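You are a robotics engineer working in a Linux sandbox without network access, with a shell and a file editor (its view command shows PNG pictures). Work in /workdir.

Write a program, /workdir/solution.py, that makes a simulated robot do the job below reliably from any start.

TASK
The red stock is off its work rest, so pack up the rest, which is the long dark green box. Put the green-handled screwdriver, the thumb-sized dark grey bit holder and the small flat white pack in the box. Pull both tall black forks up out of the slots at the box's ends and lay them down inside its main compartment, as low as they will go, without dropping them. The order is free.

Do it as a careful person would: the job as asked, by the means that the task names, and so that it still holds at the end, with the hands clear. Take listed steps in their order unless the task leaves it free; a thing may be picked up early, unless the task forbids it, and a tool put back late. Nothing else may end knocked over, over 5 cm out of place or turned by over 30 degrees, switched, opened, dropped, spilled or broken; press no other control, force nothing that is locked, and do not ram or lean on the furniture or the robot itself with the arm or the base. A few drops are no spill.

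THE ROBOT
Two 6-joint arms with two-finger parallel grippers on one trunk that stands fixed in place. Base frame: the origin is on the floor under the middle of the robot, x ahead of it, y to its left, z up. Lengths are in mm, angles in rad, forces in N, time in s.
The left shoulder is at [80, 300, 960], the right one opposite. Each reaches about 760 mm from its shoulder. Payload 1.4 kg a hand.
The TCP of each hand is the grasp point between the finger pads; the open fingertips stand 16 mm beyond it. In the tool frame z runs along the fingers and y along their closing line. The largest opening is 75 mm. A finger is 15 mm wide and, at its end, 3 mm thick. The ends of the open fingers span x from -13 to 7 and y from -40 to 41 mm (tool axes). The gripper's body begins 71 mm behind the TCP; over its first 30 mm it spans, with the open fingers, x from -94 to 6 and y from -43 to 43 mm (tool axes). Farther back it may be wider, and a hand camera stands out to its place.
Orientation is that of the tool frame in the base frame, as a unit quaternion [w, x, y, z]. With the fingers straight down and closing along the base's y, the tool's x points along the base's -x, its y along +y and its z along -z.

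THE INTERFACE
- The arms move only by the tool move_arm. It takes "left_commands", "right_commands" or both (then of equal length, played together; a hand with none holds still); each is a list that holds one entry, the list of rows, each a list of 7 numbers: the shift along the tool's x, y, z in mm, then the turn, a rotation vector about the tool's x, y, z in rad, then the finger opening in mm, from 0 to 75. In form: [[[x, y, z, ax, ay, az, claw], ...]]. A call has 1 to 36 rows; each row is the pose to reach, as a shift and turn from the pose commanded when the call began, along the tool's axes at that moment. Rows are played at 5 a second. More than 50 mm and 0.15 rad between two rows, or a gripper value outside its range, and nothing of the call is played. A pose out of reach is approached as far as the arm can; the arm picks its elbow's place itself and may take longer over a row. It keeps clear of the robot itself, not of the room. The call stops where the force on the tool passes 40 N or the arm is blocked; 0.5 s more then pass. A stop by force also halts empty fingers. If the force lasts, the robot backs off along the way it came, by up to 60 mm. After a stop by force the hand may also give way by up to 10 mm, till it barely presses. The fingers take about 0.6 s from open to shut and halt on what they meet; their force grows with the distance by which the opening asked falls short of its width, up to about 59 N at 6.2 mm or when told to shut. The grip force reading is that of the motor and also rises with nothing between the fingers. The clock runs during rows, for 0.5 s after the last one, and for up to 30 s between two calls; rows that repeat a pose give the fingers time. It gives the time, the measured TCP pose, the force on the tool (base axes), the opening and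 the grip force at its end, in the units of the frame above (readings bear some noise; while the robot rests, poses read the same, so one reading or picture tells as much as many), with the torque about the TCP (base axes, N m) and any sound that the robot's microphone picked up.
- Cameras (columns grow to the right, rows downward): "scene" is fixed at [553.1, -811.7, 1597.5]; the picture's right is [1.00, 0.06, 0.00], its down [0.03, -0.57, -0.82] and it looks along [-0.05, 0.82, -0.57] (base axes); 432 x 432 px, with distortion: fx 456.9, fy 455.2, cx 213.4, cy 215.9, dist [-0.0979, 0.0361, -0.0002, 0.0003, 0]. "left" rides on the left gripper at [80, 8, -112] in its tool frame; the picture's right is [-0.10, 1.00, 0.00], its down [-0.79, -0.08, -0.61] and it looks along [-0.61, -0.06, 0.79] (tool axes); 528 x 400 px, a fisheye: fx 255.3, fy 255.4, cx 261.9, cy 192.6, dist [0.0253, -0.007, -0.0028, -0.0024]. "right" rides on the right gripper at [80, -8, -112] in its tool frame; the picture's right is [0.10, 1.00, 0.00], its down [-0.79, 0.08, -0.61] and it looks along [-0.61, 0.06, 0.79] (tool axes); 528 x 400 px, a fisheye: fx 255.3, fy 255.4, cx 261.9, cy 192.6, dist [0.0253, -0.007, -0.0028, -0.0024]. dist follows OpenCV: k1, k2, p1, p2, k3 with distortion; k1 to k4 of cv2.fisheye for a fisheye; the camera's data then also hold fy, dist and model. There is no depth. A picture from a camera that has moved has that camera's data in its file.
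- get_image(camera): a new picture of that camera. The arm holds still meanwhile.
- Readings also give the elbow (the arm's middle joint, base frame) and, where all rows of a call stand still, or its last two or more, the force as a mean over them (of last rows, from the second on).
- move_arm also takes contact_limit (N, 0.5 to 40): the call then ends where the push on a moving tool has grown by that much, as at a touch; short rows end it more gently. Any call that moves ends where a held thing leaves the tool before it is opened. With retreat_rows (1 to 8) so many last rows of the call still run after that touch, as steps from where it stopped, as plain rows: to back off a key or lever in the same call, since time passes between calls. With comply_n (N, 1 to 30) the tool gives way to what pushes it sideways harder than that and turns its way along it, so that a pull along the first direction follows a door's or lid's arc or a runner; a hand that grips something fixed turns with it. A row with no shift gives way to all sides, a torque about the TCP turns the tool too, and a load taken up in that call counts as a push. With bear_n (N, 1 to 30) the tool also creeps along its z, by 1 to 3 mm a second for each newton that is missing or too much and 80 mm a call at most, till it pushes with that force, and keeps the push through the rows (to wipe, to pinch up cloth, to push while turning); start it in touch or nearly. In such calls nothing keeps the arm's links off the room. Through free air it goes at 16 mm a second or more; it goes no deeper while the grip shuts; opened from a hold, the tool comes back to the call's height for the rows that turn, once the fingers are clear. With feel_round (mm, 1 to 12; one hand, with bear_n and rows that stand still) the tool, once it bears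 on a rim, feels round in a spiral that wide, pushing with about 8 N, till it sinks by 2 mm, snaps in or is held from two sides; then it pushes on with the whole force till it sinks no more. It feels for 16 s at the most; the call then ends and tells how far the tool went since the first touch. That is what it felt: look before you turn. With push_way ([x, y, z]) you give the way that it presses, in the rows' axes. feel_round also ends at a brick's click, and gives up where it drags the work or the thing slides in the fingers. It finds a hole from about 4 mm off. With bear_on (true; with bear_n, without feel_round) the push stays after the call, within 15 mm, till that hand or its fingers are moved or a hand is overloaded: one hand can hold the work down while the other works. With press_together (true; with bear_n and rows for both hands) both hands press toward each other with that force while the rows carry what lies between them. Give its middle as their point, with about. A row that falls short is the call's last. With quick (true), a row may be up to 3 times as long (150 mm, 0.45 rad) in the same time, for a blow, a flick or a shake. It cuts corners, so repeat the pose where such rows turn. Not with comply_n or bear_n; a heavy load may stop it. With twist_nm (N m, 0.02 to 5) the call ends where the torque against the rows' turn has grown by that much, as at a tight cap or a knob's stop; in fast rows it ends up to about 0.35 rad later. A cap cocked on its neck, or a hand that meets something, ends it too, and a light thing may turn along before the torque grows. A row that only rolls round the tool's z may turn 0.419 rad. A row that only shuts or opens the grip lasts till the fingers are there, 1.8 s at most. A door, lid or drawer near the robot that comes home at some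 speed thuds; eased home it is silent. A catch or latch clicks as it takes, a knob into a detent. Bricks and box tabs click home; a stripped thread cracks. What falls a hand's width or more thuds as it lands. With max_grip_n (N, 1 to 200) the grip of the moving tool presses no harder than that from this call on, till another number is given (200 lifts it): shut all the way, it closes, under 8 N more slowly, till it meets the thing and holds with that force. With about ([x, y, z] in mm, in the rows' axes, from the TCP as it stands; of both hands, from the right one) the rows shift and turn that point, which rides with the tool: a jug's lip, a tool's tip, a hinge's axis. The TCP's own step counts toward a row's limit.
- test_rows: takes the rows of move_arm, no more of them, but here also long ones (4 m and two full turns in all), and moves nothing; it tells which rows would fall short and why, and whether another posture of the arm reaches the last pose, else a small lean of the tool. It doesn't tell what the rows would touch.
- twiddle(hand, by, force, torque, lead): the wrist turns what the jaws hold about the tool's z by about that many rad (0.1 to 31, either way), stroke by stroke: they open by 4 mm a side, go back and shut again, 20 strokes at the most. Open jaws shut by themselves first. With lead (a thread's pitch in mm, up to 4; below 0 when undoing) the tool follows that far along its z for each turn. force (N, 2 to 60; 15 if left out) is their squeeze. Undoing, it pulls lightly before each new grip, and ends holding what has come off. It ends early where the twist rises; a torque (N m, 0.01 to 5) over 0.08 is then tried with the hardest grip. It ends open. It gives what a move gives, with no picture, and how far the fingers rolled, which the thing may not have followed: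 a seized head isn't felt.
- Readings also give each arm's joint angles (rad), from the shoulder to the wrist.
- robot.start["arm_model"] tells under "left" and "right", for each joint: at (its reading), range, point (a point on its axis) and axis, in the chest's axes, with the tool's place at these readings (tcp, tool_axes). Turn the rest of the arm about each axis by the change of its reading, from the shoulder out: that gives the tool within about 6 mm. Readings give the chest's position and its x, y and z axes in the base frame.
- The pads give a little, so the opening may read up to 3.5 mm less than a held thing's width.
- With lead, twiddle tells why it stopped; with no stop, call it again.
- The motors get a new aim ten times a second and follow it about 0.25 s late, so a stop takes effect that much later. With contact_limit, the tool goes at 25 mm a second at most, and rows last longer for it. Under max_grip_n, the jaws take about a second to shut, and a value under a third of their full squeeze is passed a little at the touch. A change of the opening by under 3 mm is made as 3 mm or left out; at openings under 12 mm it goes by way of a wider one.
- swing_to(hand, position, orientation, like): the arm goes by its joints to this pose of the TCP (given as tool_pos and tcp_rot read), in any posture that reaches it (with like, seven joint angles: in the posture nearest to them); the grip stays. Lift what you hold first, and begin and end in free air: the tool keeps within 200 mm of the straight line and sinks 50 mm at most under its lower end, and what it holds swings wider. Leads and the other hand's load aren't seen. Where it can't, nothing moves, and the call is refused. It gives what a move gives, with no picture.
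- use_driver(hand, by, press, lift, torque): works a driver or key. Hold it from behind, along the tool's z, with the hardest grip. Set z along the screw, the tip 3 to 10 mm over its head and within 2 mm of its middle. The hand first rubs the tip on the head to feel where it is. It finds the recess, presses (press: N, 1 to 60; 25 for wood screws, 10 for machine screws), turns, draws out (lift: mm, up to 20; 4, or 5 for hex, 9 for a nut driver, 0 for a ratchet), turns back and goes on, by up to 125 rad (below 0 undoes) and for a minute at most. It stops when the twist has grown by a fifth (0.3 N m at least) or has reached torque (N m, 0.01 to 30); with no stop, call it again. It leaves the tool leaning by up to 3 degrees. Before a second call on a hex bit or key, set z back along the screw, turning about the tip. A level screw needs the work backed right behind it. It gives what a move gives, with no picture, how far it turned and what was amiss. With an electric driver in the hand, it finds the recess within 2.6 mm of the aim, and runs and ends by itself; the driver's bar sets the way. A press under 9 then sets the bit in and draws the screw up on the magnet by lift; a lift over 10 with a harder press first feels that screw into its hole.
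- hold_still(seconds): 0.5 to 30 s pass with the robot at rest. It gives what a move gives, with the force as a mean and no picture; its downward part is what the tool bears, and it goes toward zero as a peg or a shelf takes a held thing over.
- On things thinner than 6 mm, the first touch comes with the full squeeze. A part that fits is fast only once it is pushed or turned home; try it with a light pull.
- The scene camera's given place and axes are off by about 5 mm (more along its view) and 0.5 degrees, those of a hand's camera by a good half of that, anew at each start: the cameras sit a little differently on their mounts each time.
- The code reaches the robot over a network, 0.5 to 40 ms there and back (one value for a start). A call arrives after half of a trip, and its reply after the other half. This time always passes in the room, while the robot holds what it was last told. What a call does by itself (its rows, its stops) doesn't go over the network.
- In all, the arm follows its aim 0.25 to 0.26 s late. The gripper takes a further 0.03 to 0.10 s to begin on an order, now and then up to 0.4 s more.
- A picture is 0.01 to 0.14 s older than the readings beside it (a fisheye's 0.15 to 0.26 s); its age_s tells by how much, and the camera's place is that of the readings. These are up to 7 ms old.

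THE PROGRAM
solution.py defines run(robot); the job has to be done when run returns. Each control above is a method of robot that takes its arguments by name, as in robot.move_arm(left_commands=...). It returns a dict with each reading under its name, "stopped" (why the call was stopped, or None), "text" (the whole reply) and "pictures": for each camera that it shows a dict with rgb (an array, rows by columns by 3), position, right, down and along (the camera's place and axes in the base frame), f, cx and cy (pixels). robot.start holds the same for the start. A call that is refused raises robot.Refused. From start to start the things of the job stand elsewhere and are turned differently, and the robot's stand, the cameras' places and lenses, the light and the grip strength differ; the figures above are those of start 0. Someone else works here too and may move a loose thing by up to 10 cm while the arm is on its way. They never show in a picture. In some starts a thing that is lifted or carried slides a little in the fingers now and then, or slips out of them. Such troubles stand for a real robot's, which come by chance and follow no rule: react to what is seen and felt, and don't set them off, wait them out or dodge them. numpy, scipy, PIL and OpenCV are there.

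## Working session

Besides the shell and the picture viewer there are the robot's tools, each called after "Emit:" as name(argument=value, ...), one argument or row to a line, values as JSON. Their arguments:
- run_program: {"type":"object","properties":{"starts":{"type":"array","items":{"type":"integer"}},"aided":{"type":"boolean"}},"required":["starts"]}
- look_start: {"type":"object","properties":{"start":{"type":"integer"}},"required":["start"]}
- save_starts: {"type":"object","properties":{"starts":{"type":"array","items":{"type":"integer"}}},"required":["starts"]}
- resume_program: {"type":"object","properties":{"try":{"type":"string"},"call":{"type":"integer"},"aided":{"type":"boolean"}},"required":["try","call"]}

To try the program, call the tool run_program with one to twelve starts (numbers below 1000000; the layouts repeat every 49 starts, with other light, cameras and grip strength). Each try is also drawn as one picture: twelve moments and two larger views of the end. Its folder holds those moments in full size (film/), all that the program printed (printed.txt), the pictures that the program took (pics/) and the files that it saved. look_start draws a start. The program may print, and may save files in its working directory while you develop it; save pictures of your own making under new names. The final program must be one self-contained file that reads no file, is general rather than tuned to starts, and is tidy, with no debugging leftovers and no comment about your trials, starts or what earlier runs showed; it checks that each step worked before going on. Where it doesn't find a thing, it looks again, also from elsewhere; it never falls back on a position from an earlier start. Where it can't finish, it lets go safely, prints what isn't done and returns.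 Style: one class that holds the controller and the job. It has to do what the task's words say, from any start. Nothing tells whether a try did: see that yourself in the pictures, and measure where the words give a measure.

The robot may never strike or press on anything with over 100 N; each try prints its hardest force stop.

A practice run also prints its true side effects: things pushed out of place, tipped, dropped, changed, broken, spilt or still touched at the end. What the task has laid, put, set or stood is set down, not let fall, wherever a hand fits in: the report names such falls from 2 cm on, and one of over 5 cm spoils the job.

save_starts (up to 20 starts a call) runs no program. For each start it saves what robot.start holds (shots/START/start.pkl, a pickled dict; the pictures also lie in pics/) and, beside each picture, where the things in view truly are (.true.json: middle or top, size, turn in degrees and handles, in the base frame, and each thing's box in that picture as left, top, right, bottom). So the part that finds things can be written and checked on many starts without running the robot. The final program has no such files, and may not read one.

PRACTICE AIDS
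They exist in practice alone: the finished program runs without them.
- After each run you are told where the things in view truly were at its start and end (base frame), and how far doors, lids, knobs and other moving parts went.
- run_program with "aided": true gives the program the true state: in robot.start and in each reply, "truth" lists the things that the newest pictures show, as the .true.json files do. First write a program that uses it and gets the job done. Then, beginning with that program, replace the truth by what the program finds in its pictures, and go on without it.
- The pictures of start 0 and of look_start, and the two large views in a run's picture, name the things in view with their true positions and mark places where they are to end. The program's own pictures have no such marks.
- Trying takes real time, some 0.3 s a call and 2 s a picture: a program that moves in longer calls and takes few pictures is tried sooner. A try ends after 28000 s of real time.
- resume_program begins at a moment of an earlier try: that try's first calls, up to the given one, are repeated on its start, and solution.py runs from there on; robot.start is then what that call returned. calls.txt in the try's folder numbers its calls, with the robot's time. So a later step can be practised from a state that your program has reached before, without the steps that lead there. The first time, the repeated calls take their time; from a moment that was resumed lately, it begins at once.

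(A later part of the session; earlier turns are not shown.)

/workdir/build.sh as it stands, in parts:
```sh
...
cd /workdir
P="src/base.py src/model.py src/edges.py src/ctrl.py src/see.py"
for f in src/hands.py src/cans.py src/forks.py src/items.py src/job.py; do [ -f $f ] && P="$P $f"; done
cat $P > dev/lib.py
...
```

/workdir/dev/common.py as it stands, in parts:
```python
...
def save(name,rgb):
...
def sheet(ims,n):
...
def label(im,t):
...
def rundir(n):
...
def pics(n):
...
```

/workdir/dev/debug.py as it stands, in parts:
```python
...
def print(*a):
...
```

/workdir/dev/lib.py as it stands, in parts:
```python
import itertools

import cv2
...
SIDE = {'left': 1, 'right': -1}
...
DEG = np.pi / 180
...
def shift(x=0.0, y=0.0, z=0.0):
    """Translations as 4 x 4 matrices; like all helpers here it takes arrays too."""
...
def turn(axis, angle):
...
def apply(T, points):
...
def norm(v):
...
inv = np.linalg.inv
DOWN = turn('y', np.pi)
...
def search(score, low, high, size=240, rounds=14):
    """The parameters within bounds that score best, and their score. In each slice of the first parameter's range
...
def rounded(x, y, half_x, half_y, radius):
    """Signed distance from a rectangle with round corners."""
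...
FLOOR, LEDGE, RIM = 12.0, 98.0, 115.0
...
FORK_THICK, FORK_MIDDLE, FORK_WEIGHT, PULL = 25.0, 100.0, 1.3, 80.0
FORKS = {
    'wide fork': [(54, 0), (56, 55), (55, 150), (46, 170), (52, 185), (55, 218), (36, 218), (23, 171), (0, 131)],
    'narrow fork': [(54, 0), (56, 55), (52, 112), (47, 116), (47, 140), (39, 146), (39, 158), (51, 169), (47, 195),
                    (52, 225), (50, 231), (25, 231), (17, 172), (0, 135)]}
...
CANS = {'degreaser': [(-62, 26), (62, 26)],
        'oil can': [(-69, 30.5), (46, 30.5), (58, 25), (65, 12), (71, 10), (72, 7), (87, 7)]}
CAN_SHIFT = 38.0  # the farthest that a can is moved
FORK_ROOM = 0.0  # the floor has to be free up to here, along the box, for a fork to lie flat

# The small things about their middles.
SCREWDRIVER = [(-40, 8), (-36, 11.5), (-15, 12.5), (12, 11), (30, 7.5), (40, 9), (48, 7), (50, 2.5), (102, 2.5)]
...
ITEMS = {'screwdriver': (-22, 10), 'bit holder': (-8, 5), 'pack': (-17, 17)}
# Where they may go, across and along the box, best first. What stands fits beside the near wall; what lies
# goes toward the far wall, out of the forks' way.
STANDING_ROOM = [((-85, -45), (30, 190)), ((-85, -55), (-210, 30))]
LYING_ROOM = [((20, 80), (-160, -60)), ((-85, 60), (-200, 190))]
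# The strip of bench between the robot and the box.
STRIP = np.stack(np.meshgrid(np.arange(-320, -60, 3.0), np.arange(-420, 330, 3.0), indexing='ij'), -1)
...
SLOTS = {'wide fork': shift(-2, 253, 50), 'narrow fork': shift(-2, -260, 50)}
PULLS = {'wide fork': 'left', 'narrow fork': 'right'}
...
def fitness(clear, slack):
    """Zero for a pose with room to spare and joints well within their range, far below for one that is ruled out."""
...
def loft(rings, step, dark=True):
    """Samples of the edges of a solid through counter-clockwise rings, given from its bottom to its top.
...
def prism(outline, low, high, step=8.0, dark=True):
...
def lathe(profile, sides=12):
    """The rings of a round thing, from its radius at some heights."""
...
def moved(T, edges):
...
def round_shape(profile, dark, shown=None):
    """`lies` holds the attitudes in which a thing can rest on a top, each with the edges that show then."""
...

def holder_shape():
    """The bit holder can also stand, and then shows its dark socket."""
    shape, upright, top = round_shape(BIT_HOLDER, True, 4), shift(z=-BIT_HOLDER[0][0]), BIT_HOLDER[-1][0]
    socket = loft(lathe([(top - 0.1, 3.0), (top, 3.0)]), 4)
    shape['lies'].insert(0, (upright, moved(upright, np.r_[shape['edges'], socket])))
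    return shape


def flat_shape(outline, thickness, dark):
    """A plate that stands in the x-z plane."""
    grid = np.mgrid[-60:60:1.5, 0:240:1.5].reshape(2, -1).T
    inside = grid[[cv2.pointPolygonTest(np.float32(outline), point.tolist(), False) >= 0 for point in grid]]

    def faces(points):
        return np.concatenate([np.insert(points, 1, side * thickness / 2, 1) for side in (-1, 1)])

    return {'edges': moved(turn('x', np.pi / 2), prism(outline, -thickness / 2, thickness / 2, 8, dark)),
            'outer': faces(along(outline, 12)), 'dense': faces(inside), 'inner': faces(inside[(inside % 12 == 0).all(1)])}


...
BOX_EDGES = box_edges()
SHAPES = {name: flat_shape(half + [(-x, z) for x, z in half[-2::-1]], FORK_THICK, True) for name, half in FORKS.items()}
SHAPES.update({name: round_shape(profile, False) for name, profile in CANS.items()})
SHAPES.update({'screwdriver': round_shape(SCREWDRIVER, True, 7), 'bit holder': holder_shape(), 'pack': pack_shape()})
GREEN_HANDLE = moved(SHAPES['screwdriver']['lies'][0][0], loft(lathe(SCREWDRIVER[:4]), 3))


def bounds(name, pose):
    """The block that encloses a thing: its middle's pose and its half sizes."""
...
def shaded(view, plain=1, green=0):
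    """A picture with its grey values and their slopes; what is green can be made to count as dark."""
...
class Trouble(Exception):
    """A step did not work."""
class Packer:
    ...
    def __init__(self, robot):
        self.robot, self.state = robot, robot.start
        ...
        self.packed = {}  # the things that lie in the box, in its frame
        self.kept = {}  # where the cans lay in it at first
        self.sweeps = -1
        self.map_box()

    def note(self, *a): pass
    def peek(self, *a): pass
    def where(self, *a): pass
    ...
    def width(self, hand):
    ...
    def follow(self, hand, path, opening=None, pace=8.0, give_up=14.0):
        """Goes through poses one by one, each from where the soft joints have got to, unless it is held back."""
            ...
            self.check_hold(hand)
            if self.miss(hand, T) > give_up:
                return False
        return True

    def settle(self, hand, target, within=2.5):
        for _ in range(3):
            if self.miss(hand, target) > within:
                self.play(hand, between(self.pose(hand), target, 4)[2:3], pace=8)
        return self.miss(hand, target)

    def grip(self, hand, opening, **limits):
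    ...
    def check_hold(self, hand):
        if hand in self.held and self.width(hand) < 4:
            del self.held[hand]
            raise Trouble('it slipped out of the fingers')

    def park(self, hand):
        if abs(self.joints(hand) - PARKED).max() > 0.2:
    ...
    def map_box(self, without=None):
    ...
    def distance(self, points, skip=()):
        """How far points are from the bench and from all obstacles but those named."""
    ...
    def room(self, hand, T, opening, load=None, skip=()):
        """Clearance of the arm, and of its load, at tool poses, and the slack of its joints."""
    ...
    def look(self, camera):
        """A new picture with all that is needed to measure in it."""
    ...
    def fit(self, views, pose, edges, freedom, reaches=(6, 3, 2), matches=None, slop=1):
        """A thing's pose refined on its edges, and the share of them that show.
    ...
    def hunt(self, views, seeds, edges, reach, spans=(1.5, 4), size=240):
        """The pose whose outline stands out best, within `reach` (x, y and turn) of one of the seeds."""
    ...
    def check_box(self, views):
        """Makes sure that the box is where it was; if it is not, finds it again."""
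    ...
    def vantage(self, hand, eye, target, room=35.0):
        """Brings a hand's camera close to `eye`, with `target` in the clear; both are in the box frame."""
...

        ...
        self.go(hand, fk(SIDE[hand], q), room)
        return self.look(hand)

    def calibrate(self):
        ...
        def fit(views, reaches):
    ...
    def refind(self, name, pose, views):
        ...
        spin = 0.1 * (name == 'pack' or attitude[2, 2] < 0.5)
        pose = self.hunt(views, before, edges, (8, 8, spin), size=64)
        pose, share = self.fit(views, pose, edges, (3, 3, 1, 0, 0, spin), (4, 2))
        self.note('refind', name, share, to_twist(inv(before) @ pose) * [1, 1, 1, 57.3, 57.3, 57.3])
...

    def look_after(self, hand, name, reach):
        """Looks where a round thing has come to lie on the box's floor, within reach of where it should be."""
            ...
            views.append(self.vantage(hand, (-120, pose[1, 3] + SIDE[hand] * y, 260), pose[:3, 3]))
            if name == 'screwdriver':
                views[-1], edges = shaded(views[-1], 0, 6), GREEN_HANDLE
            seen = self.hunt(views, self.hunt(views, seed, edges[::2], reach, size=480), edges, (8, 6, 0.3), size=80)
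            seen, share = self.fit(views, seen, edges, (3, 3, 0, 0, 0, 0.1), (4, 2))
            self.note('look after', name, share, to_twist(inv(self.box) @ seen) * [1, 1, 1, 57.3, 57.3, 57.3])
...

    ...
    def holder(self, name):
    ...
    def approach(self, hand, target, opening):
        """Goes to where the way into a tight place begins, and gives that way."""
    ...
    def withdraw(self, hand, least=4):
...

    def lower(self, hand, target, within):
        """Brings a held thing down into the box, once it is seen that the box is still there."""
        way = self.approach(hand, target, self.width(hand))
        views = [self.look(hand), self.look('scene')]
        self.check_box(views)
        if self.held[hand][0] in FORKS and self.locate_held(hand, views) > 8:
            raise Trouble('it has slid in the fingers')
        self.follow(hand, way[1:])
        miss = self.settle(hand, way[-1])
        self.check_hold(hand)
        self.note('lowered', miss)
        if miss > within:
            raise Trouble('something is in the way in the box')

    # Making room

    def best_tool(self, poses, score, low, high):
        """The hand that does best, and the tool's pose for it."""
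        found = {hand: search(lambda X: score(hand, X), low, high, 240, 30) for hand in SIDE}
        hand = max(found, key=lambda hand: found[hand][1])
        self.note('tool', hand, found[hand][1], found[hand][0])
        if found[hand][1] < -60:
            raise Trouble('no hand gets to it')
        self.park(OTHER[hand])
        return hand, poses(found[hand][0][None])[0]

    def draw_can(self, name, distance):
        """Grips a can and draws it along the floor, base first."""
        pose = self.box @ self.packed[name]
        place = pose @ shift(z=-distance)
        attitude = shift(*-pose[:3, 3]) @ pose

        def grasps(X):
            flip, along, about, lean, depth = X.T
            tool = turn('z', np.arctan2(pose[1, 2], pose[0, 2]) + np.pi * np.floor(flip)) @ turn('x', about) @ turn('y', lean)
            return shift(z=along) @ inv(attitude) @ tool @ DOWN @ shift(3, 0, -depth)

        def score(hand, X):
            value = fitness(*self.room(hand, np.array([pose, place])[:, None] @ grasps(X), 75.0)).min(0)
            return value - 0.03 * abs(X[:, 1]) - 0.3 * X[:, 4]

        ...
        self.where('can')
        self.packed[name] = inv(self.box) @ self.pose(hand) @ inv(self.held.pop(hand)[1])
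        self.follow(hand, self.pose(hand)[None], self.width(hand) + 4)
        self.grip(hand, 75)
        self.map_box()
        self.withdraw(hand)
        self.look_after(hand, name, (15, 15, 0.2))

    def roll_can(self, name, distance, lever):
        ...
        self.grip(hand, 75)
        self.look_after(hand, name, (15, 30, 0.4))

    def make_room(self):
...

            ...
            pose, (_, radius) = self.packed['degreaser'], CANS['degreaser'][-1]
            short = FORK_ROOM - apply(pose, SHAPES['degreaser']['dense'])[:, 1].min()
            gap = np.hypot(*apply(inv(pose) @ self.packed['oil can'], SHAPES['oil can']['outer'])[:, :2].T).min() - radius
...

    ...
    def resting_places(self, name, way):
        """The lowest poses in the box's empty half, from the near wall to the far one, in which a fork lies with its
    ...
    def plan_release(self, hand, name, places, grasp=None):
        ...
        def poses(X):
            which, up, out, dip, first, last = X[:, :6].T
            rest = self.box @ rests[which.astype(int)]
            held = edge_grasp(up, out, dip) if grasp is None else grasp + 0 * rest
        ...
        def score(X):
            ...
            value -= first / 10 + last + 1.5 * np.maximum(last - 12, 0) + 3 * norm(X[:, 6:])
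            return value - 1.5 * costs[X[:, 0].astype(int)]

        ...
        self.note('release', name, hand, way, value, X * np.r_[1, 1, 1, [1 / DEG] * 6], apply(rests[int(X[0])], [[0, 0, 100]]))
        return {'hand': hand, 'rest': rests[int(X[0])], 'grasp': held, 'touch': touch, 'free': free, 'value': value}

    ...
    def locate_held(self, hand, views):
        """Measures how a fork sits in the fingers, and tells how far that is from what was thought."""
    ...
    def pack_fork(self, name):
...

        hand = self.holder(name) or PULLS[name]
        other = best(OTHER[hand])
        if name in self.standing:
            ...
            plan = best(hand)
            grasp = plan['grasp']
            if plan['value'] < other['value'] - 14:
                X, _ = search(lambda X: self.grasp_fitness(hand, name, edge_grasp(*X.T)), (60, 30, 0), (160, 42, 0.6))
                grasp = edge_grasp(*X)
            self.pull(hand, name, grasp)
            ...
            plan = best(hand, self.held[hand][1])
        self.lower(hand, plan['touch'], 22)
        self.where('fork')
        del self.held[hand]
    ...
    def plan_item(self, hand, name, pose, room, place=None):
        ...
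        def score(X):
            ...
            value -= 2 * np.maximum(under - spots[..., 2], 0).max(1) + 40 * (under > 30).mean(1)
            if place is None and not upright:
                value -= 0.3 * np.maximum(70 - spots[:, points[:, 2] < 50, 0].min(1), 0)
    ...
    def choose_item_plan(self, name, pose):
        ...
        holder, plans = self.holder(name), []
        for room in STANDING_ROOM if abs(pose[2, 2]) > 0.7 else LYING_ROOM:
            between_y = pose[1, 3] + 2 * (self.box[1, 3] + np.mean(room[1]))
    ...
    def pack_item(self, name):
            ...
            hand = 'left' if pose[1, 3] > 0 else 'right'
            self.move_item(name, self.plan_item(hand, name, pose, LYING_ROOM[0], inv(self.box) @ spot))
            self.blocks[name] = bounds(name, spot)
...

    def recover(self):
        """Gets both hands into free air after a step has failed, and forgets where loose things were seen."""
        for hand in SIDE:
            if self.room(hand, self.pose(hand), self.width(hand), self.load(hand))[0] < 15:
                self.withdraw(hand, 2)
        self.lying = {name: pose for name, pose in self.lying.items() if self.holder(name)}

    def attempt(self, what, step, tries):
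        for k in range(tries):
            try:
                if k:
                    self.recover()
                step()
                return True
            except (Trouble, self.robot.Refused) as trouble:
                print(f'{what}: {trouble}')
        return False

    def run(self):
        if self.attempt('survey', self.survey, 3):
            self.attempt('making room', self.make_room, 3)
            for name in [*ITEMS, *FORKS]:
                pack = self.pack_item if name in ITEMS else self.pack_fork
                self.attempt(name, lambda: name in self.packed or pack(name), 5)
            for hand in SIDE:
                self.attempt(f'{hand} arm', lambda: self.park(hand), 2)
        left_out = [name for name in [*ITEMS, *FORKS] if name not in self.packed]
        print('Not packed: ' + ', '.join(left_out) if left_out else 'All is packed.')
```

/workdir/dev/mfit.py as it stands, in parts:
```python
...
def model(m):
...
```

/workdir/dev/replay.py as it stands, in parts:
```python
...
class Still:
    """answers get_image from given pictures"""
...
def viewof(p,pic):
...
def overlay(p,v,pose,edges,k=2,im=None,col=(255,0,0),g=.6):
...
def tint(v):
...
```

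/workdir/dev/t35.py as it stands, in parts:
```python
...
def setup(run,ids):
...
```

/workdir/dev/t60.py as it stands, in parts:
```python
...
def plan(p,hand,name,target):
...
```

```bash
cd /workdir/dev && cat > t73.py <<'EOF'
from t35 import *
ims=[]
for run,i in (('21:166',159),('21:132',None)):
    if i is None:
        import re
        t=open(rundir(run)+'/debug.txt').read().split('\n'); k=[j for j,l in enumerate(t) if 'refind degreaser' in l][1]; i=int(t[k-1].split()[0])
    p,views,Q=setup(run,(i,))
    a,e=SHAPES['degreaser']['lies'][0]
    ims.append(overlay(p,views[0],p.box@p.packed['degreaser']@inv(a),e,1,tint(views[0])))
save('a',sheet(ims,2))
EOF
python3 t73.py
```

```text
(no output)
```

View /workdir/view/a.png

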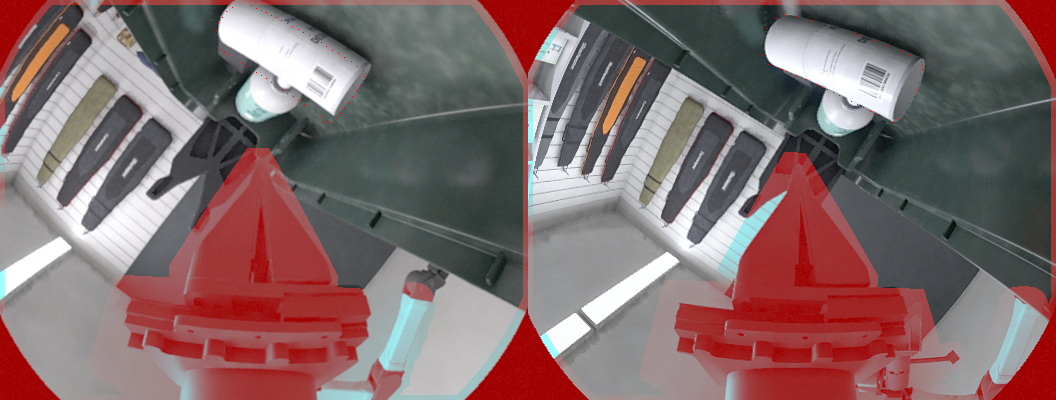

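```bash
cd /workdir/dev && cat > t74.py <<'EOF'
from t35 import *
def forkviews(run):
    L=log(run); out={}
    for name in FORKS:
        k=next((i for i,l in enumerate(L) if l[3] and name in l[3]['own']['packed']),None)
        if k: out[name]=[i for i in range(k,len(L)) if L[i][0]=='get_image'][:3]
    return out
if __name__=='__main__':
  ims=[]
  for run in sys.argv[1:]:
    for name,ids in forkviews(run).items():
        Q={p['i']:p for p in pics(run)}
        ims+=[label(gam(Q[i]['pictures']['rgb'] if 'pictures' in Q[i] else Q[i]['rgb'],.55),f'{run} {i}') for i in ids[1:2]]
  save('a',sheet(ims,2))
EOF
python3 t74.py 21:126 21:138 20:128
```

```text
(no output)
```

View /workdir/view/a.png

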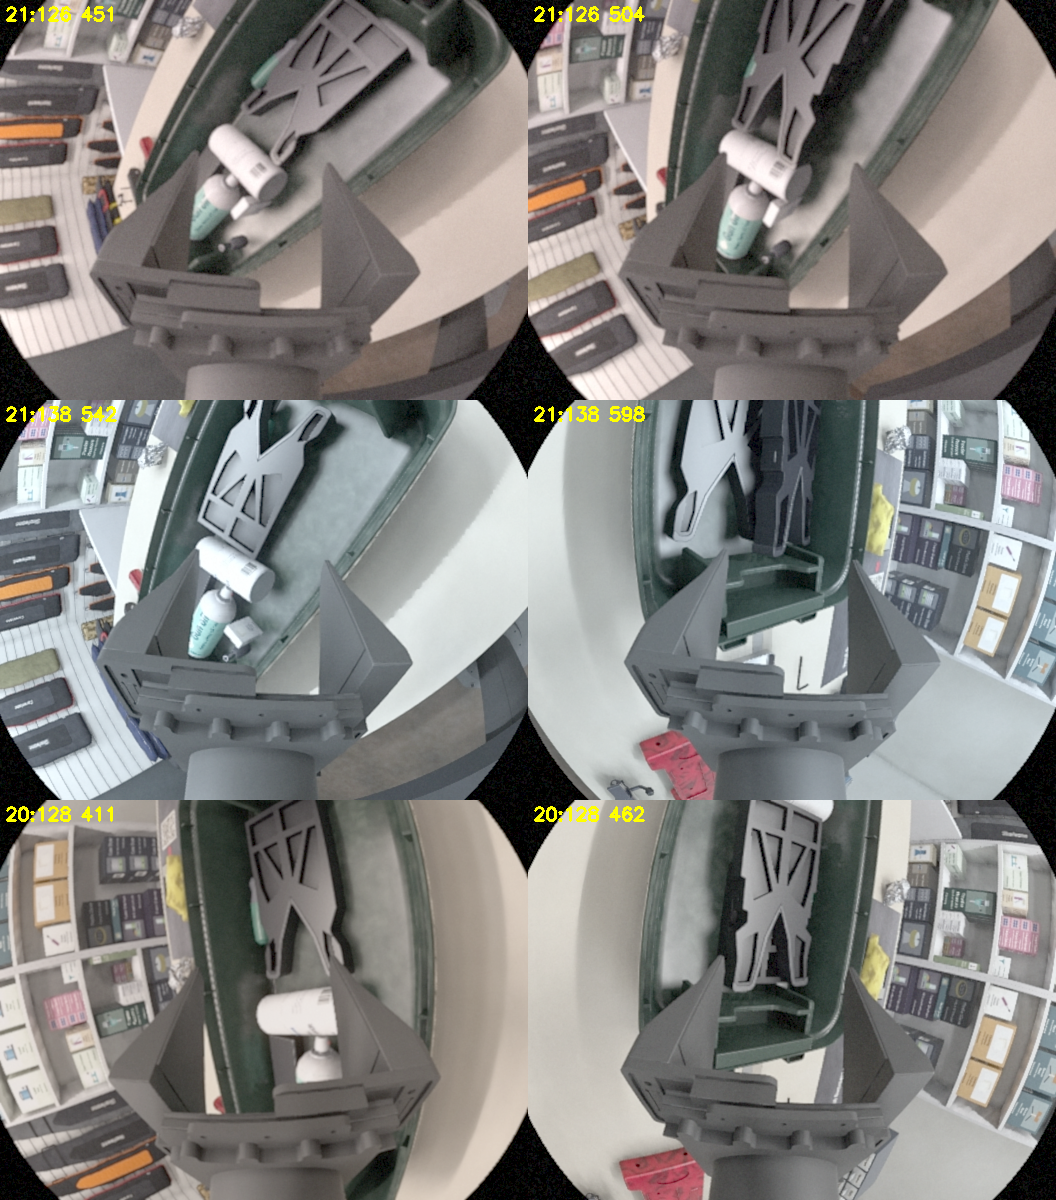

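```bash
cd /workdir/dev && cat > t75.py <<'EOF'
from t74 import *
TN={'wide fork':'wide rest fork','narrow fork':'narrow rest fork'}
ims=[]
for run in sys.argv[1:]:
    for name,ids in forkviews(run).items():
        L=log(run); Q={p['i']:p for p in pics(run)}
        p=P(Still(L[0][2])); p.__dict__.update(L[ids[1]][3]['own']); p.note=lambda *a:None
        views=[viewof(p,Q[i]) for i in ids]
        rest=p.packed[name]; p.map_box(name)
        half=FORKS[name]; outline=half+[(-x,z) for x,z in half[-2::-1]]
        lying=shift(z=12.5)@turn('x',-np.pi/2)@shift(z=-100)
        pale=prism([(x,y-100) for x,y in outline],24.9,25,8,False)
        dark=prism([(x,y-100) for x,y in outline],0,25,8,True)
        way=np.sign(rest[1,2])
        t0=time.time()
        R=p.resting_places(name,way)[0]
        seeds=p.box@R@turn('z',np.pi*(way<0))@inv(lying)
        tr=next(t for i in ids[::-1] for t in Q[i]['truth'] if t['name']==TN[name]); b=np.array(next(t for t in Q[ids[-1]]['truth'] if 'range box' in t['name'])['centre'])*[1,1,0]+[0,0,900]
        print(run,name,'true',np.array(tr['centre'])-b,np.array(tr['foot_top_z'])-900)
        for tag,vs,edges in (('pale1',views[1:2],pale),('pale2',views[1:],pale),('dark2',views[1:],dark)):
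            seen=p.hunt(vs,seeds,edges,(30,20,0.2),size=480)
            seen,share=p.fit(vs,seen,edges,(4,4,6,0.05,0.15,0.05),(6,4,2))
            T=inv(p.box)@seen@lying; pts=apply(T,SHAPES[name]['outer'])
            print('     %s %.2f'%(tag,share),bounds(name,T)[0][:3,3].round(),'z %.0f-%.0f'%(pts[:,2].min(),pts[:,2].max()),'%.1fs'%(time.time()-t0))
            if tag=='pale2': ims.append(overlay(p,views[1],seen,edges,1))
save('a',sheet(ims[:9],3))
EOF
OMP_NUM_THREADS=1 python3 t75.py 21:126 21:138 20:128 20:135 21:132 21:166 20:127 20:130
```

```text
21:126 wide fork true [  22. -115.   24.] [12. 37.]
     pale1 0.25 [   8. -117.   44.] z 11-76 3.4s
     pale2 0.30 [  23. -107.   22.] z 4-40 4.6s
     dark2 0.17 [  -2. -107.   30.] z 4-57 6.0s
21:126 narrow fork true [  20. -116.   49.] [37. 62.]
     pale1 0.37 [  10. -116.   58.] z 36-80 3.0s
     pale2 0.30 [  18. -111.   52.] z 28-77 4.4s
     dark2 0.17 [ -14. -121.   55.] z 38-72 6.1s
21:138 wide fork true [  51. -108.   40.] [12. 69.]
     pale1 0.67 [  48. -109.   37.] z 8-67 2.8s
     pale2 0.34 [  49. -109.   36.] z 7-66 4.1s
     dark2 0.18 [  36. -103.   38.] z 14-62 5.6s
21:138 narrow fork true [  52. -115.   48.] [13. 84.]
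     pale1 0.21 [ -9. -92.  71.] z 54-88 3.1s
     pale2 0.21 [  2. -87.  74.] z 54-95 4.3s
     dark2 0.23 [  37. -121.   66.] z 37-96 6.0s
20:128 wide fork true [  29. -115.   24.] [12. 37.]
     pale1 0.53 [  25. -110.   32.] z 16-47 2.9s
     pale2 0.49 [  29. -114.   24.] z 9-39 4.1s
     dark2 0.25 [  8. -99.  37.] z 15-59 5.6s
20:128 narrow fork true [  22. -108.   49.] [37. 62.]
     pale1 0.43 [   9. -113.   61.] z 46-76 3.0s
     pale2 0.31 [  21. -114.   59.] z 34-85 4.5s
     dark2 0.23 [  -5. -120.   59.] z 36-81 6.4s
20:135 wide fork true [  49. -114.   43.] [12. 74.]
     pale1 0.20 [  69. -119.   45.] z 20-69 2.8s
     pale2 0.24 [  54. -123.   40.] z 11-69 4.1s
     dark2 0.23 [  25. -105.   31.] z 5-58 5.5s
20:135 narrow fork true [  53. -100.   67.] [36. 98.]
     pale1 0.30 [ 54. -90.  74.] z 57-92 3.3s
     pale2 0.37 [ 54. -93.  75.] z 58-91 4.6s
     dark2 0.17 [  19. -113.   76.] z 60-92 6.7s
21:132 wide fork true [  25. -117.   24.] [12. 37.]
     pale1 0.49 [  24. -115.   25.] z 8-41 3.0s
     pale2 0.42 [  26. -115.   22.] z 7-38 4.3s
     dark2 0.19 [  18. -120.   23.] z 9-37 5.9s
21:132 narrow fork true [  36. -111.   49.] [37. 62.]
     pale1 0.63 [  23. -119.   59.] z 37-82 3.1s
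     pale2 0.27 [  23. -118.   59.] z 35-83 4.5s
     dark2 0.17 [  15. -129.   59.] z 36-83 6.5s
21:166 wide fork true [  22. -118.   24.] [12. 37.]
     pale1 0.59 [  21. -119.   24.] z 9-38 3.6s
     pale2 0.52 [  21. -118.   24.] z 10-38 5.3s
     dark2 0.21 [   4. -115.   24.] z 6-43 7.2s
21:166 narrow fork true [  35. -115.   49.] [37. 62.]
     pale1 0.51 [  21. -121.   60.] z 37-82 3.4s
     pale2 0.27 [  32. -121.   59.] z 30-89 5.2s
     dark2 0.20 [-14. -94.  67.] z 41-92 7.6s
20:127 wide fork true [  26. -113.   24.] [12. 37.]
     pale1 0.41 [  21. -118.   28.] z 9-46 3.9s
     pale2 0.34 [  25. -116.   22.] z 7-37 5.4s
     dark2 0.20 [  67. -106.   49.] z 17-82 7.6s
20:127 narrow fork true [  38. -113.   49.] [37. 62.]
     pale1 0.40 [  12. -119.   74.] z 54-93 3.1s
     pale2 0.27 [  12. -119.   74.] z 56-91 4.5s
     dark2 0.27 [  73. -133.   71.] z 52-91 6.7s
20:130 wide fork true [  33. -116.   24.] [12. 37.]
     pale1 0.56 [  30. -114.   24.] z 10-37 3.8s
     pale2 0.42 [  30. -113.   25.] z 11-38 5.5s
     dark2 0.25 [ 16. -98.  38.] z 13-63 7.7s
20:130 narrow fork true [  30. -108.   49.] [37. 62.]
     pale1 0.48 [  26. -107.   51.] z 34-67 3.7s
     pale2 0.35 [  27. -126.   50.] z 35-66 5.6s
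     dark2 0.15 [ -5. -98.  48.] z 29-67 7.9s
```

```bash
cd /workdir/dev && cat > t75.py <<'EOF'
from t74 import *
TN={'wide fork':'wide rest fork','narrow fork':'narrow rest fork'}
ims=[]
for run in sys.argv[1:]:
    for name,ids in forkviews(run).items():
        L=log(run); Q={p['i']:p for p in pics(run)}
        p=P(Still(L[0][2])); p.__dict__.update(L[ids[1]][3]['own']); p.note=lambda *a:None
        views=[viewof(p,Q[i]) for i in ids]
        rest=p.packed[name]; p.map_box(name)
        half=FORKS[name]; outline=half+[(-x,z) for x,z in half[-2::-1]]
        lying=shift(z=12.5)@turn('x',-np.pi/2)@shift(z=-100)
        pale=prism([(x,y-100) for x,y in outline],24.9,25,8,False)
        way=np.sign(rest[1,2])
        tr=next(t for i in ids[::-1] for t in Q[i]['truth'] if t['name']==TN[name]); b=np.array(next(t for t in Q[ids[-1]]['truth'] if 'range box' in t['name'])['centre'])*[1,1,0]+[0,0,900]
        print(run,name,'true',np.array(tr['centre'])-b,np.array(tr['foot_top_z'])-900)
        base=12+25*(name=='narrow fork')
        for tag,vs in (('v1',views[1:2]),('v01',views[:2]),('v012',views)):
            t0=time.time(); out=[]
            for roll in (0,-12,12,-24,24):
                seed=p.box@shift(25,apply(rest,[[0,0,100]])[0,1],base+56*abs(np.sin(roll*DEG)))@turn('y',roll*DEG)@turn('z',np.pi*(way<0))
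                seen=p.hunt(vs,seed,pale,(40,20,0.2),size=120)
                out.append(p.fit(vs,seen,pale,(4,4,3,0.02,0.07,0.05),(5,3,2)))
            seen,share=max(out,key=lambda f:f[1])
            T=inv(p.box)@seen@lying; pts=apply(T,SHAPES[name]['outer'])
            print('     %-5s %.2f'%(tag,share),bounds(name,T)[0][:3,3].round(),'z %.0f-%.0f'%(pts[:,2].min(),pts[:,2].max()),'%.1fs'%(time.time()-t0),np.array([int(100*f[1]) for f in out]))
EOF
(OMP_NUM_THREADS=1 python3 t75.py 21:126 21:138 20:128 20:135 > /tmp/a.txt &  OMP_NUM_THREADS=1 python3 t75.py 21:132 21:166 20:127 20:130 > /tmp/b.txt; wait); cat /tmp/a.txt /tmp/b.txt
```

```text
21:126 wide fork true [  22. -115.   24.] [12. 37.]
     v1    0.39 [  18. -116.   26.] z 10-41 1.0s [38 21 25 27 13]
     v01   0.34 [  20. -116.   26.] z 11-41 1.8s [33 30 17 30 20]
     v012  0.38 [  21. -116.   26.] z 11-42 2.5s [38 31 24 27 15]
21:126 narrow fork true [  20. -116.   49.] [37. 62.]
     v1    0.34 [  16. -114.   50.] z 33-68 1.0s [34 30 22 21 19]
     v01   0.24 [  17. -116.   50.] z 33-67 2.1s [24 23 17 17 18]
     v012  0.34 [  20. -113.   49.] z 34-64 2.7s [34 28 17 21 18]
21:138 wide fork true [  51. -108.   40.] [12. 69.]
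     v1    0.64 [  48. -109.   38.] z 9-67 1.0s [34 64 13 35 26]
     v01   0.63 [  50. -109.   38.] z 10-66 1.9s [30 63 21 17 12]
     v012  0.44 [  50. -109.   38.] z 10-66 2.5s [23 44 20 11 17]
21:138 narrow fork true [  52. -115.   48.] [13. 84.]
     v1    0.35 [  27. -124.   72.] z 37-107 0.7s [21 23 30 18 34]
     v01   0.26 [  -6. -116.   68.] z 41-94 1.8s [19 12 25 17 24]
     v012  0.27 [ -13. -134.   53.] z 25-82 2.6s [24 27 19 17 23]
20:128 wide fork true [  29. -115.   24.] [12. 37.]
     v1    0.57 [  29. -113.   25.] z 10-39 0.7s [56 19 30 26 17]
     v01   0.55 [  29. -113.   25.] z 11-39 1.5s [54 16 25 21 21]
     v012  0.51 [  29. -113.   25.] z 11-39 1.8s [50 24 23 14 21]
20:128 narrow fork true [  22. -108.   49.] [37. 62.]
     v1    0.41 [  22. -115.   48.] z 33-63 0.7s [41 21 25 29 19]
     v01   0.34 [  20. -111.   50.] z 35-66 1.4s [33 19 16 20 19]
     v012  0.35 [  24. -130.   50.] z 35-64 1.9s [34 14 26 15 19]
20:135 wide fork true [  49. -114.   43.] [12. 74.]
     v1    0.42 [  57. -123.   29.] z 1-56 0.7s [12 11 41 11 33]
     v01   0.44 [  56. -123.   29.] z 1-58 1.3s [ 8 12 43 12 23]
     v012  0.42 [  51. -108.   33.] z 5-60 1.7s [29 17 41 16 23]
20:135 narrow fork true [  53. -100.   67.] [36. 98.]
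     v1    0.49 [  44. -122.   65.] z 24-106 0.8s [18 14 44 17 48]
     v01   0.43 [  62. -116.   54.] z 29-80 1.5s [12 16 42 21 30]
     v012  0.39 [ 58. -98.  50.] z 28-72 1.9s [38 21 31 24 31]
21:132 wide fork true [  25. -117.   24.] [12. 37.]
     v1    0.53 [  24. -115.   24.] z 10-38 1.1s [53 24 28 29 24]
     v01   0.30 [  22. -108.   35.] z 13-57 1.8s [24 29 13 13 20]
     v012  0.25 [  24. -107.   34.] z 11-58 2.7s [19 25 13 13 19]
21:132 narrow fork true [  36. -111.   49.] [37. 62.]
     v1    0.64 [  32. -117.   50.] z 36-64 1.0s [64 20 29 24 23]
     v01   0.58 [  31. -116.   50.] z 36-64 2.1s [58 32 23 35 25]
     v012  0.46 [  32. -116.   49.] z 36-62 2.7s [45 23 17 17 21]
21:166 wide fork true [  22. -118.   24.] [12. 37.]
     v1    0.66 [  21. -119.   23.] z 10-37 1.1s [65 29 33 31 24]
     v01   0.56 [  23. -118.   23.] z 9-38 2.2s [56 24 15 14 17]
     v012  0.52 [  23. -118.   23.] z 9-38 2.9s [52 31 23 26 16]
21:166 narrow fork true [  35. -115.   49.] [37. 62.]
     v1    0.58 [  30. -119.   51.] z 37-64 1.0s [57 32 29 21 22]
     v01   0.47 [  29. -120.   49.] z 34-63 1.8s [46 26 30 20 21]
     v012  0.38 [  30. -120.   48.] z 34-62 1.9s [38 23 16 19 20]
20:127 wide fork true [  26. -113.   24.] [12. 37.]
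     v1    0.44 [  22. -117.   24.] z 9-40 0.9s [44 28 16 19 20]
     v01   0.50 [  24. -116.   23.] z 8-39 1.7s [50 19 16 17 14]
     v012  0.47 [  26. -116.   22.] z 6-39 2.4s [46 15 21 11 18]
20:127 narrow fork true [  38. -113.   49.] [37. 62.]
     v1    0.36 [  33. -131.   49.] z 36-62 1.0s [36 12 20 20 28]
     v01   0.38 [  36. -128.   49.] z 33-65 1.8s [38 28 23 18 19]
     v012  0.46 [  36. -116.   47.] z 32-63 2.6s [46 14 26 12 31]
20:130 wide fork true [  33. -116.   24.] [12. 37.]
     v1    0.64 [  30. -114.   24.] z 10-38 1.0s [63 27 32 26 22]
     v01   0.56 [  30. -114.   24.] z 10-37 1.7s [56 24 22 21 20]
     v012  0.47 [  30. -113.   24.] z 11-38 2.4s [47 25 20 25 20]
20:130 narrow fork true [  30. -108.   49.] [37. 62.]
     v1    0.53 [  27. -107.   49.] z 35-63 0.7s [53 37 32 24 30]
     v01   0.43 [  27. -107.   50.] z 36-64 1.4s [43 25 19 22 29]
     v012  0.33 [  31. -117.   46.] z 30-63 2.0s [33 29 19 17 23]
```

```bash
cd /workdir && cp -r src src_021 && python3 - <<'EOF'
def sub(f, *pairs):
    s = open(f).read()
    for a, b in pairs:
        assert s.count(a) == 1, (f, a, s.count(a))
        s = s.replace(a, b)
    open(f, 'w').write(s)

sub('src/ctrl.py',
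("""        self.kept = {}  # where the cans lay in it at first
""", """        self.kept = {}  # where the cans lay in it at first
        self.fallen = {}  # where things were when they slipped out of the fingers, in its frame
        self.snags = Counter()  # how often each thing was held back on its way down
"""),
("""            if self.miss(hand, T) > give_up:
                return False
""", """            if self.settle(hand, T, give_up, 1) > give_up:
                return False
"""),
("""    def settle(self, hand, target, within=2.5):
        for _ in range(3):
""", """    def settle(self, hand, target, within=2.5, tries=3):
        for _ in range(tries):
"""),
("""            del self.held[hand]
            raise Trouble('it slipped""", """            name, grasp = self.held.pop(hand)
            self.fallen[name] = inv(self.box) @ self.pose(hand) @ inv(grasp)
            raise Trouble('it slipped"""))
sub('src/base.py', ("import itertools\n", "from collections import Counter\n"))

sub('src/model.py',
("""# Where they may go, across and along the box, best first. What stands fits beside the near wall; what lies
# goes toward the far wall, out of the forks' way.
STANDING_ROOM = [((-85, -45), (30, 190)), ((-85, -55), (-210, 30))]
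LYING_ROOM = [((20, 80), (-160, -60)), ((-85, 60), (-200, 190))]
""", """# Where they may go, across and along the box, best first: beside its walls, out of the forks' way.
ANYWHERE = (-85, 45), (-200, 190)
NEAR_WALL = [((-85, -45), (30, 190)), ((-85, -55), (-210, 30))]
ROOMS = {'screwdriver': [((20, 80), (-160, -60)), ANYWHERE], 'bit holder': NEAR_WALL, 'pack': NEAR_WALL}
"""),
("""FORK_ROOM = 0.0  # the floor has to be free up to here, along the box, for a fork to lie flat
""", ""))

sub('src/edges.py',
("""def flat_shape(outline, thickness, dark):
    \"\"\"A plate that stands in the x-z plane.\"\"\"
    grid""", """def fork_shape(half):
    \"\"\"A fork stands in the x-z plane. When it lies, level or aslant, its upper face shows paler than its sides.\"\"\"
    outline = half + [(-x, z) for x, z in half[-2::-1]]
    grid"""),
("""side * thickness / 2, 1) for side in (-1, 1)])

    return {'edges': moved(turn('x', np.pi / 2), prism(outline, -thickness / 2, thickness / 2, 8, dark)),
""", """side * FORK_THICK / 2, 1) for side in (-1, 1)])

    def edges(low, high, dark):
        return moved(turn('x', np.pi / 2), prism(outline, low, high, 8, dark))

    roll = np.array([0, -12, 12, -24, 24]) * DEG
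    attitudes = shift(-FORK_MIDDLE, 0, FORK_THICK / 2 + 55 * abs(roll)) @ turn('x', np.pi / 2 + roll) @ turn('y', np.pi / 2)
    return {'edges': edges(-FORK_THICK / 2, FORK_THICK / 2, True),
            'lies': [(T, moved(T, edges(-FORK_THICK / 2, 0.1 - FORK_THICK / 2, False))) for T in attitudes],
"""),
("SHAPES = {name: flat_shape(half + [(-x, z) for x, z in half[-2::-1]], FORK_THICK, True) for name, half in FORKS.items()}",
 "SHAPES = {name: fork_shape(half) for name, half in FORKS.items()}"),
("""def holder_shape():""", """def screwdriver_shape():
    \"\"\"Only the handle is in the way of other things, and only its green part shows in the dark box.\"\"\"
    shape = round_shape(SCREWDRIVER, True, 7)
    lying = shape['lies'][0][0]
    return dict(shape, dense=shape['dense'][shape['dense'][:, 2] < SCREWDRIVER[-2][0]],
                green=[(lying, moved(lying, loft(lathe(SCREWDRIVER[:4]), 3)))])


def holder_shape():"""),
("'screwdriver': round_shape(SCREWDRIVER, True, 7), ", "'screwdriver': screwdriver_shape(), "),
("GREEN_HANDLE = moved(SHAPES['screwdriver']['lies'][0][0], loft(lathe(SCREWDRIVER[:4]), 3))\n", ""))

s = open('src/see.py').read()
s = s[:s.index("    def look_after(")] + '''    def look_after(self, name, reach):
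        """Looks how a thing has come to lie in the box, within reach of where it should be. Tells whether it shows."""
        pose, shape, views = self.packed[name], SHAPES[name], []
        middle = bounds(name, pose)[0][:3, 3]
        hand = min(SIDE, key=lambda hand: norm((inv(self.box) @ self.pose(hand))[:3, 3] - middle))
        lies, loose = shape.get('green', shape['lies']), name in FORKS
        level = FLOOR + FORK_THICK * (loose and all(fork in self.packed for fork in FORKS))
        seed = self.box @ shift(*pose[:2, 3], level) @ turn('z', np.arctan2(pose[1, 2], pose[0, 2]))

        def found(attitude, edges):
            seen = self.hunt(views, seed @ shift(*-attitude[:2, 3]), edges[::2], reach, size=480 // len(lies))
            seen = self.hunt(views, seen, edges, (8, 6, 0.3), size=80)
            seen, share = self.fit(views, seen, edges, (3, 3, 3 * loose, 0.02 * loose, 0.05 * loose, 0.1), (4, 2))
            return share, inv(self.box) @ seen @ attitude

        for y in (20, 110):
            view = self.vantage(hand, (-120, middle[1] + SIDE[hand] * y, 260 + 30 * loose), middle)
            views.append(shaded(view, 0, 6) if 'green' in shape else view)
            share, seen = max((found(*lie) for lie in lies), key=lambda each: each[0])
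            self.note('look after', name, share, bounds(name, seen)[0][:3, 3], seen[:3, 2])
            self.where(*TRUE[name])
            if share > 0.4:
                break
        if share < (0.15 if 'green' in shape else 0.25):
            return False
        self.packed[name] = seen
        self.map_box()
        return True
'''
open('src/see.py', 'w').write(s)
sub('src/see.py',
("""        pose = self.hunt(views, before, edges, (8, 8, spin), size=64)
""", """        reach = 16 if name in CANS else 8
        pose = self.hunt(views, before, edges, (reach, reach, spin), size=8 * reach)
"""))

s = open('src/hands.py').read()
s = s[:s.index("    def lower(")] + '''    def lower(self, hand, target, within):
        """Brings a held thing down into the box, once it is seen that the box is still there."""
        name, way = self.held[hand][0], self.approach(hand, target, self.width(hand))
        views = [self.look(hand), self.look('scene')]
        self.check_hold(hand)
        self.check_box(views)
        if name in FORKS and self.locate_held(hand, views) > 8:
            raise Trouble('it has slid in the fingers')
        self.follow(hand, way[1:])
        miss = self.settle(hand, way[-1])
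        self.check_hold(hand)
        self.note('lowered', miss)
        if miss > within + 8 * self.snags[name]:
            self.snags[name] += 1
            raise Trouble('something is in the way in the box')

    def release(self, hand, opening):
        """Eases the grip, so that the thing settles between the fingers, then opens. Tells where the thing is."""
        pose = self.pose(hand) @ inv(self.held.pop(hand)[1])
        self.follow(hand, self.pose(hand)[None], self.width(hand) + 4)
        self.grip(hand, opening)
        return pose

    def set_aside(self, name):
        """Puts what could not be packed down on a free part of the bench, as flat as the hand allows."""
        hand = self.holder(name)
        load, opening = self.load(hand), self.width(hand) + 20

        def poses(X):
            T = self.site @ shift(*X[:, :2].T) @ turn('z', X[:, 2]) @ turn('y', X[:, 3]) @ DOWN @ turn('z', X[:, 4])
            return shift(z=self.box[2, 3] - apply(T, load)[..., 2].min(1)) @ T

        def score(X):
            points = apply(poses(X), load)
            to_edge = apply(inv(self.site), points)[..., 0] - STRIP[..., 0].min()
            clear = np.minimum(self.distance(points + [0, 0, 20], ['strip']) - 10, to_edge).min(1)
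            return (fitness(*self.room(hand, poses(X), opening, skip=['strip'])) + fitness(clear, 9)
                    - points[..., 2].max(1) + self.box[2, 3])

        X, value = search(score, (-330, -300, -1.5, -1.5, -2), (-150, 200, 1.5, 0.3, 2), 240, 30)
        self.note('aside', value, X)
        way = self.approach(hand, poses(X[None])[0], opening)
        self.follow(hand, way[1:])
        self.settle(hand, way[-1])
        self.blocks[name] = bounds(name, self.release(hand, opening))
        self.withdraw(hand)
'''
open('src/hands.py', 'w').write(s)

sub('src/cans.py',
("""        self.packed[name] = inv(self.box) @ self.pose(hand) @ inv(self.held.pop(hand)[1])
        self.follow(hand, self.pose(hand)[None], self.width(hand) + 4)
        self.grip(hand, 75)
        self.map_box()
        self.withdraw(hand)
        self.look_after(hand, name, (15, 15, 0.2))
""", """        self.packed[name] = inv(self.box) @ self.release(hand, 75)
        self.map_box()
        self.withdraw(hand)
        self.look_after(name, (15, 25, 0.2))
"""),
("""        self.look_after(hand, name, (15, 30, 0.4))
""", """        if not self.look_after(name, (15, 30, 0.4)):
            raise Trouble('it is not to be seen in the box')
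"""),
("short = FORK_ROOM - apply(", "short = -apply("))

s = open('src/forks.py').read()
s = s[:s.index("        self.look(hand)\n        self.vantage(hand, (-150")]
open('src/forks.py', 'w').write(s)
sub('src/forks.py',
("return value - 1.5 * costs", "return value - 2 * costs"),
("rest = self.box @ rests[which.astype(int)]", "rest = self.box @ shift(y=4 * self.snags[name]) @ rests[which.astype(int)]"),
("""        return {'hand': hand, 'rest': rests[int(X[0])], 'grasp': held, 'touch': touch, 'free': free, 'value': value}""",
 """        return {'rest': rests[int(X[0])], 'grasp': held, 'touch': touch, 'free': free, 'value': value}"""),
("""        hand = self.holder(name) or PULLS[name]
        other""", """        if name not in self.standing and not self.holder(name):
            raise Trouble('it has fallen where it cannot be taken up')
        hand, hopeless = self.holder(name) or PULLS[name], -400
        other"""),
("""            grasp = plan['grasp']
""", """            grasp = plan['grasp']
            if max(plan['value'], other['value']) < hopeless:
                raise Trouble('no hand can lay it in the box')
"""),
("""        self.lower(hand, plan['touch'], 22)
""", """        if plan['value'] < hopeless:
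            raise Trouble('no hand can lay it in the box')
        self.lower(hand, plan['touch'], 22)
"""))

sub('src/items.py',
("if place is None and not upright:", "if place is None and name == 'screwdriver':"),
("for room in STANDING_ROOM if abs(pose[2, 2]) > 0.7 else LYING_ROOM:", "for room in ROOMS[name]:"),
("""        del self.held[hand]
        self.follow(hand, self.pose(hand)[None], self.width(hand) + 4)
        self.grip(hand, plan['width'] + 14)
""", """        self.release(hand, plan['width'] + 14)
"""),
("LYING_ROOM[0]", "ANYWHERE"),
("""        if name == 'screwdriver':
            self.look_after(plan['hand'], name, (40, 90, 0.7))
        self.peek(plan['hand'], 'driver', 'patch pack', 'holder', 'range box')
""", ""))

s = open('src/job.py').read()
s = s[:s.index("    def recover(")] + '''    def recover(self):
        """Gets both hands into free air after a step has failed, and forgets where loose things were seen."""
        for hand in SIDE:
            if self.held.get(hand, [None])[0] in CANS:
                self.release(hand, 75)
            if self.room(hand, self.pose(hand), self.width(hand), self.load(hand))[0] < 15:
                self.withdraw(hand, 2)
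        self.lying = {name: pose for name, pose in self.lying.items() if self.holder(name)}

    def find_fallen(self, name):
        """Looks whether what has slipped out of the fingers is back in its slot, or has come to lie in the box."""
        pose = self.fallen.pop(name)
        if name in FORKS:
            edges = moved(SLOTS[name], SHAPES[name]['edges'])
            _, share = self.fit([self.look('scene')], self.box, edges[edges[:, 0, 2] > RIM], (3, 3, 2, 0, 0, 0.005))
            self.note('back in slot', share)
            if share > 0.35:
                self.standing[name] = SLOTS[name]
                return
            self.standing.pop(name, None)
        if rounded(*pose[:2, 3], 133, 292, 50) < 0:
            self.packed[name] = pose
            if not self.look_after(name, (100, 100, np.pi)):
                del self.packed[name]

    def pack(self, name):
        if name in self.fallen:
            self.find_fallen(name)
        if name not in self.packed:
            (self.pack_item if name in ITEMS else self.pack_fork)(name)
            if not self.look_after(name, REACH[name]):
                print(f'{name}: it was set down in the box, but does not show there')

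    def attempt(self, what, step, tries):
        for k in range(tries):
            try:
                if k:
                    self.recover()
                step()
                return True
            except (Trouble, self.robot.Refused, ValueError, cv2.error) as trouble:
                print(f'{what}: {trouble}')
        return False

    def run(self):
        names = [*ITEMS, *FORKS]
        if self.attempt('survey', self.survey, 3):
            self.attempt('making room', self.make_room, 4)
            for name in names:
                if not self.attempt(name, lambda: self.pack(name), 6) and self.holder(name):
                    if not self.attempt(name, lambda: self.set_aside(name), 3):
                        break
            for hand in SIDE:
                self.attempt(f'{hand} arm', lambda: self.park(hand), 3)
        left_out = [name for name in names if name not in self.packed]
        print('Not packed: ' + ', '.join(left_out) if left_out else 'All is packed.')
'''
open('src/job.py', 'w').write(s)
sub('src/model.py', ("# The strip of bench", """# How far from the planned place a thing may come to rest: along itself, sideways and in turn.
REACH = {'screwdriver': (40, 90, 0.7), 'bit holder': (15, 15, np.pi), 'pack': (15, 15, np.pi),
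         'wide fork': (20, 40, 0.2), 'narrow fork': (20, 40, 0.2)}
# The strip of bench"""))
sub('src/see.py', ("            self.where(*TRUE[name])\n", "            self.where(name.replace('screw', '').replace(' fork', ' rest').replace('oil can', 'oil spray'))\n"))
EOF
grep -n itertools src/*.py; ./build.sh dev/exp6.py && cd dev && python3 - <<'EOF'
from lib import *
np.set_printoptions(precision=2,suppress=True)
T,e=SHAPES['wide fork']['lies'][0]; print(T, e[:,0].min(0), e[:,0].max(0))
T,e=SHAPES['wide fork']['lies'][4]; print(apply(T,SHAPES['wide fork']['outer'])[:,2].min())
EOF
```

```text
[[   0.     0.     1.  -100. ]
 [   1.     0.    -0.     0. ]
 [  -0.     1.     0.    12.5]
 [   0.     0.     0.     1. ]] [-100.    -55.96   24.9 ] [118.    55.96  25.  ]
1.3417758935478261
```

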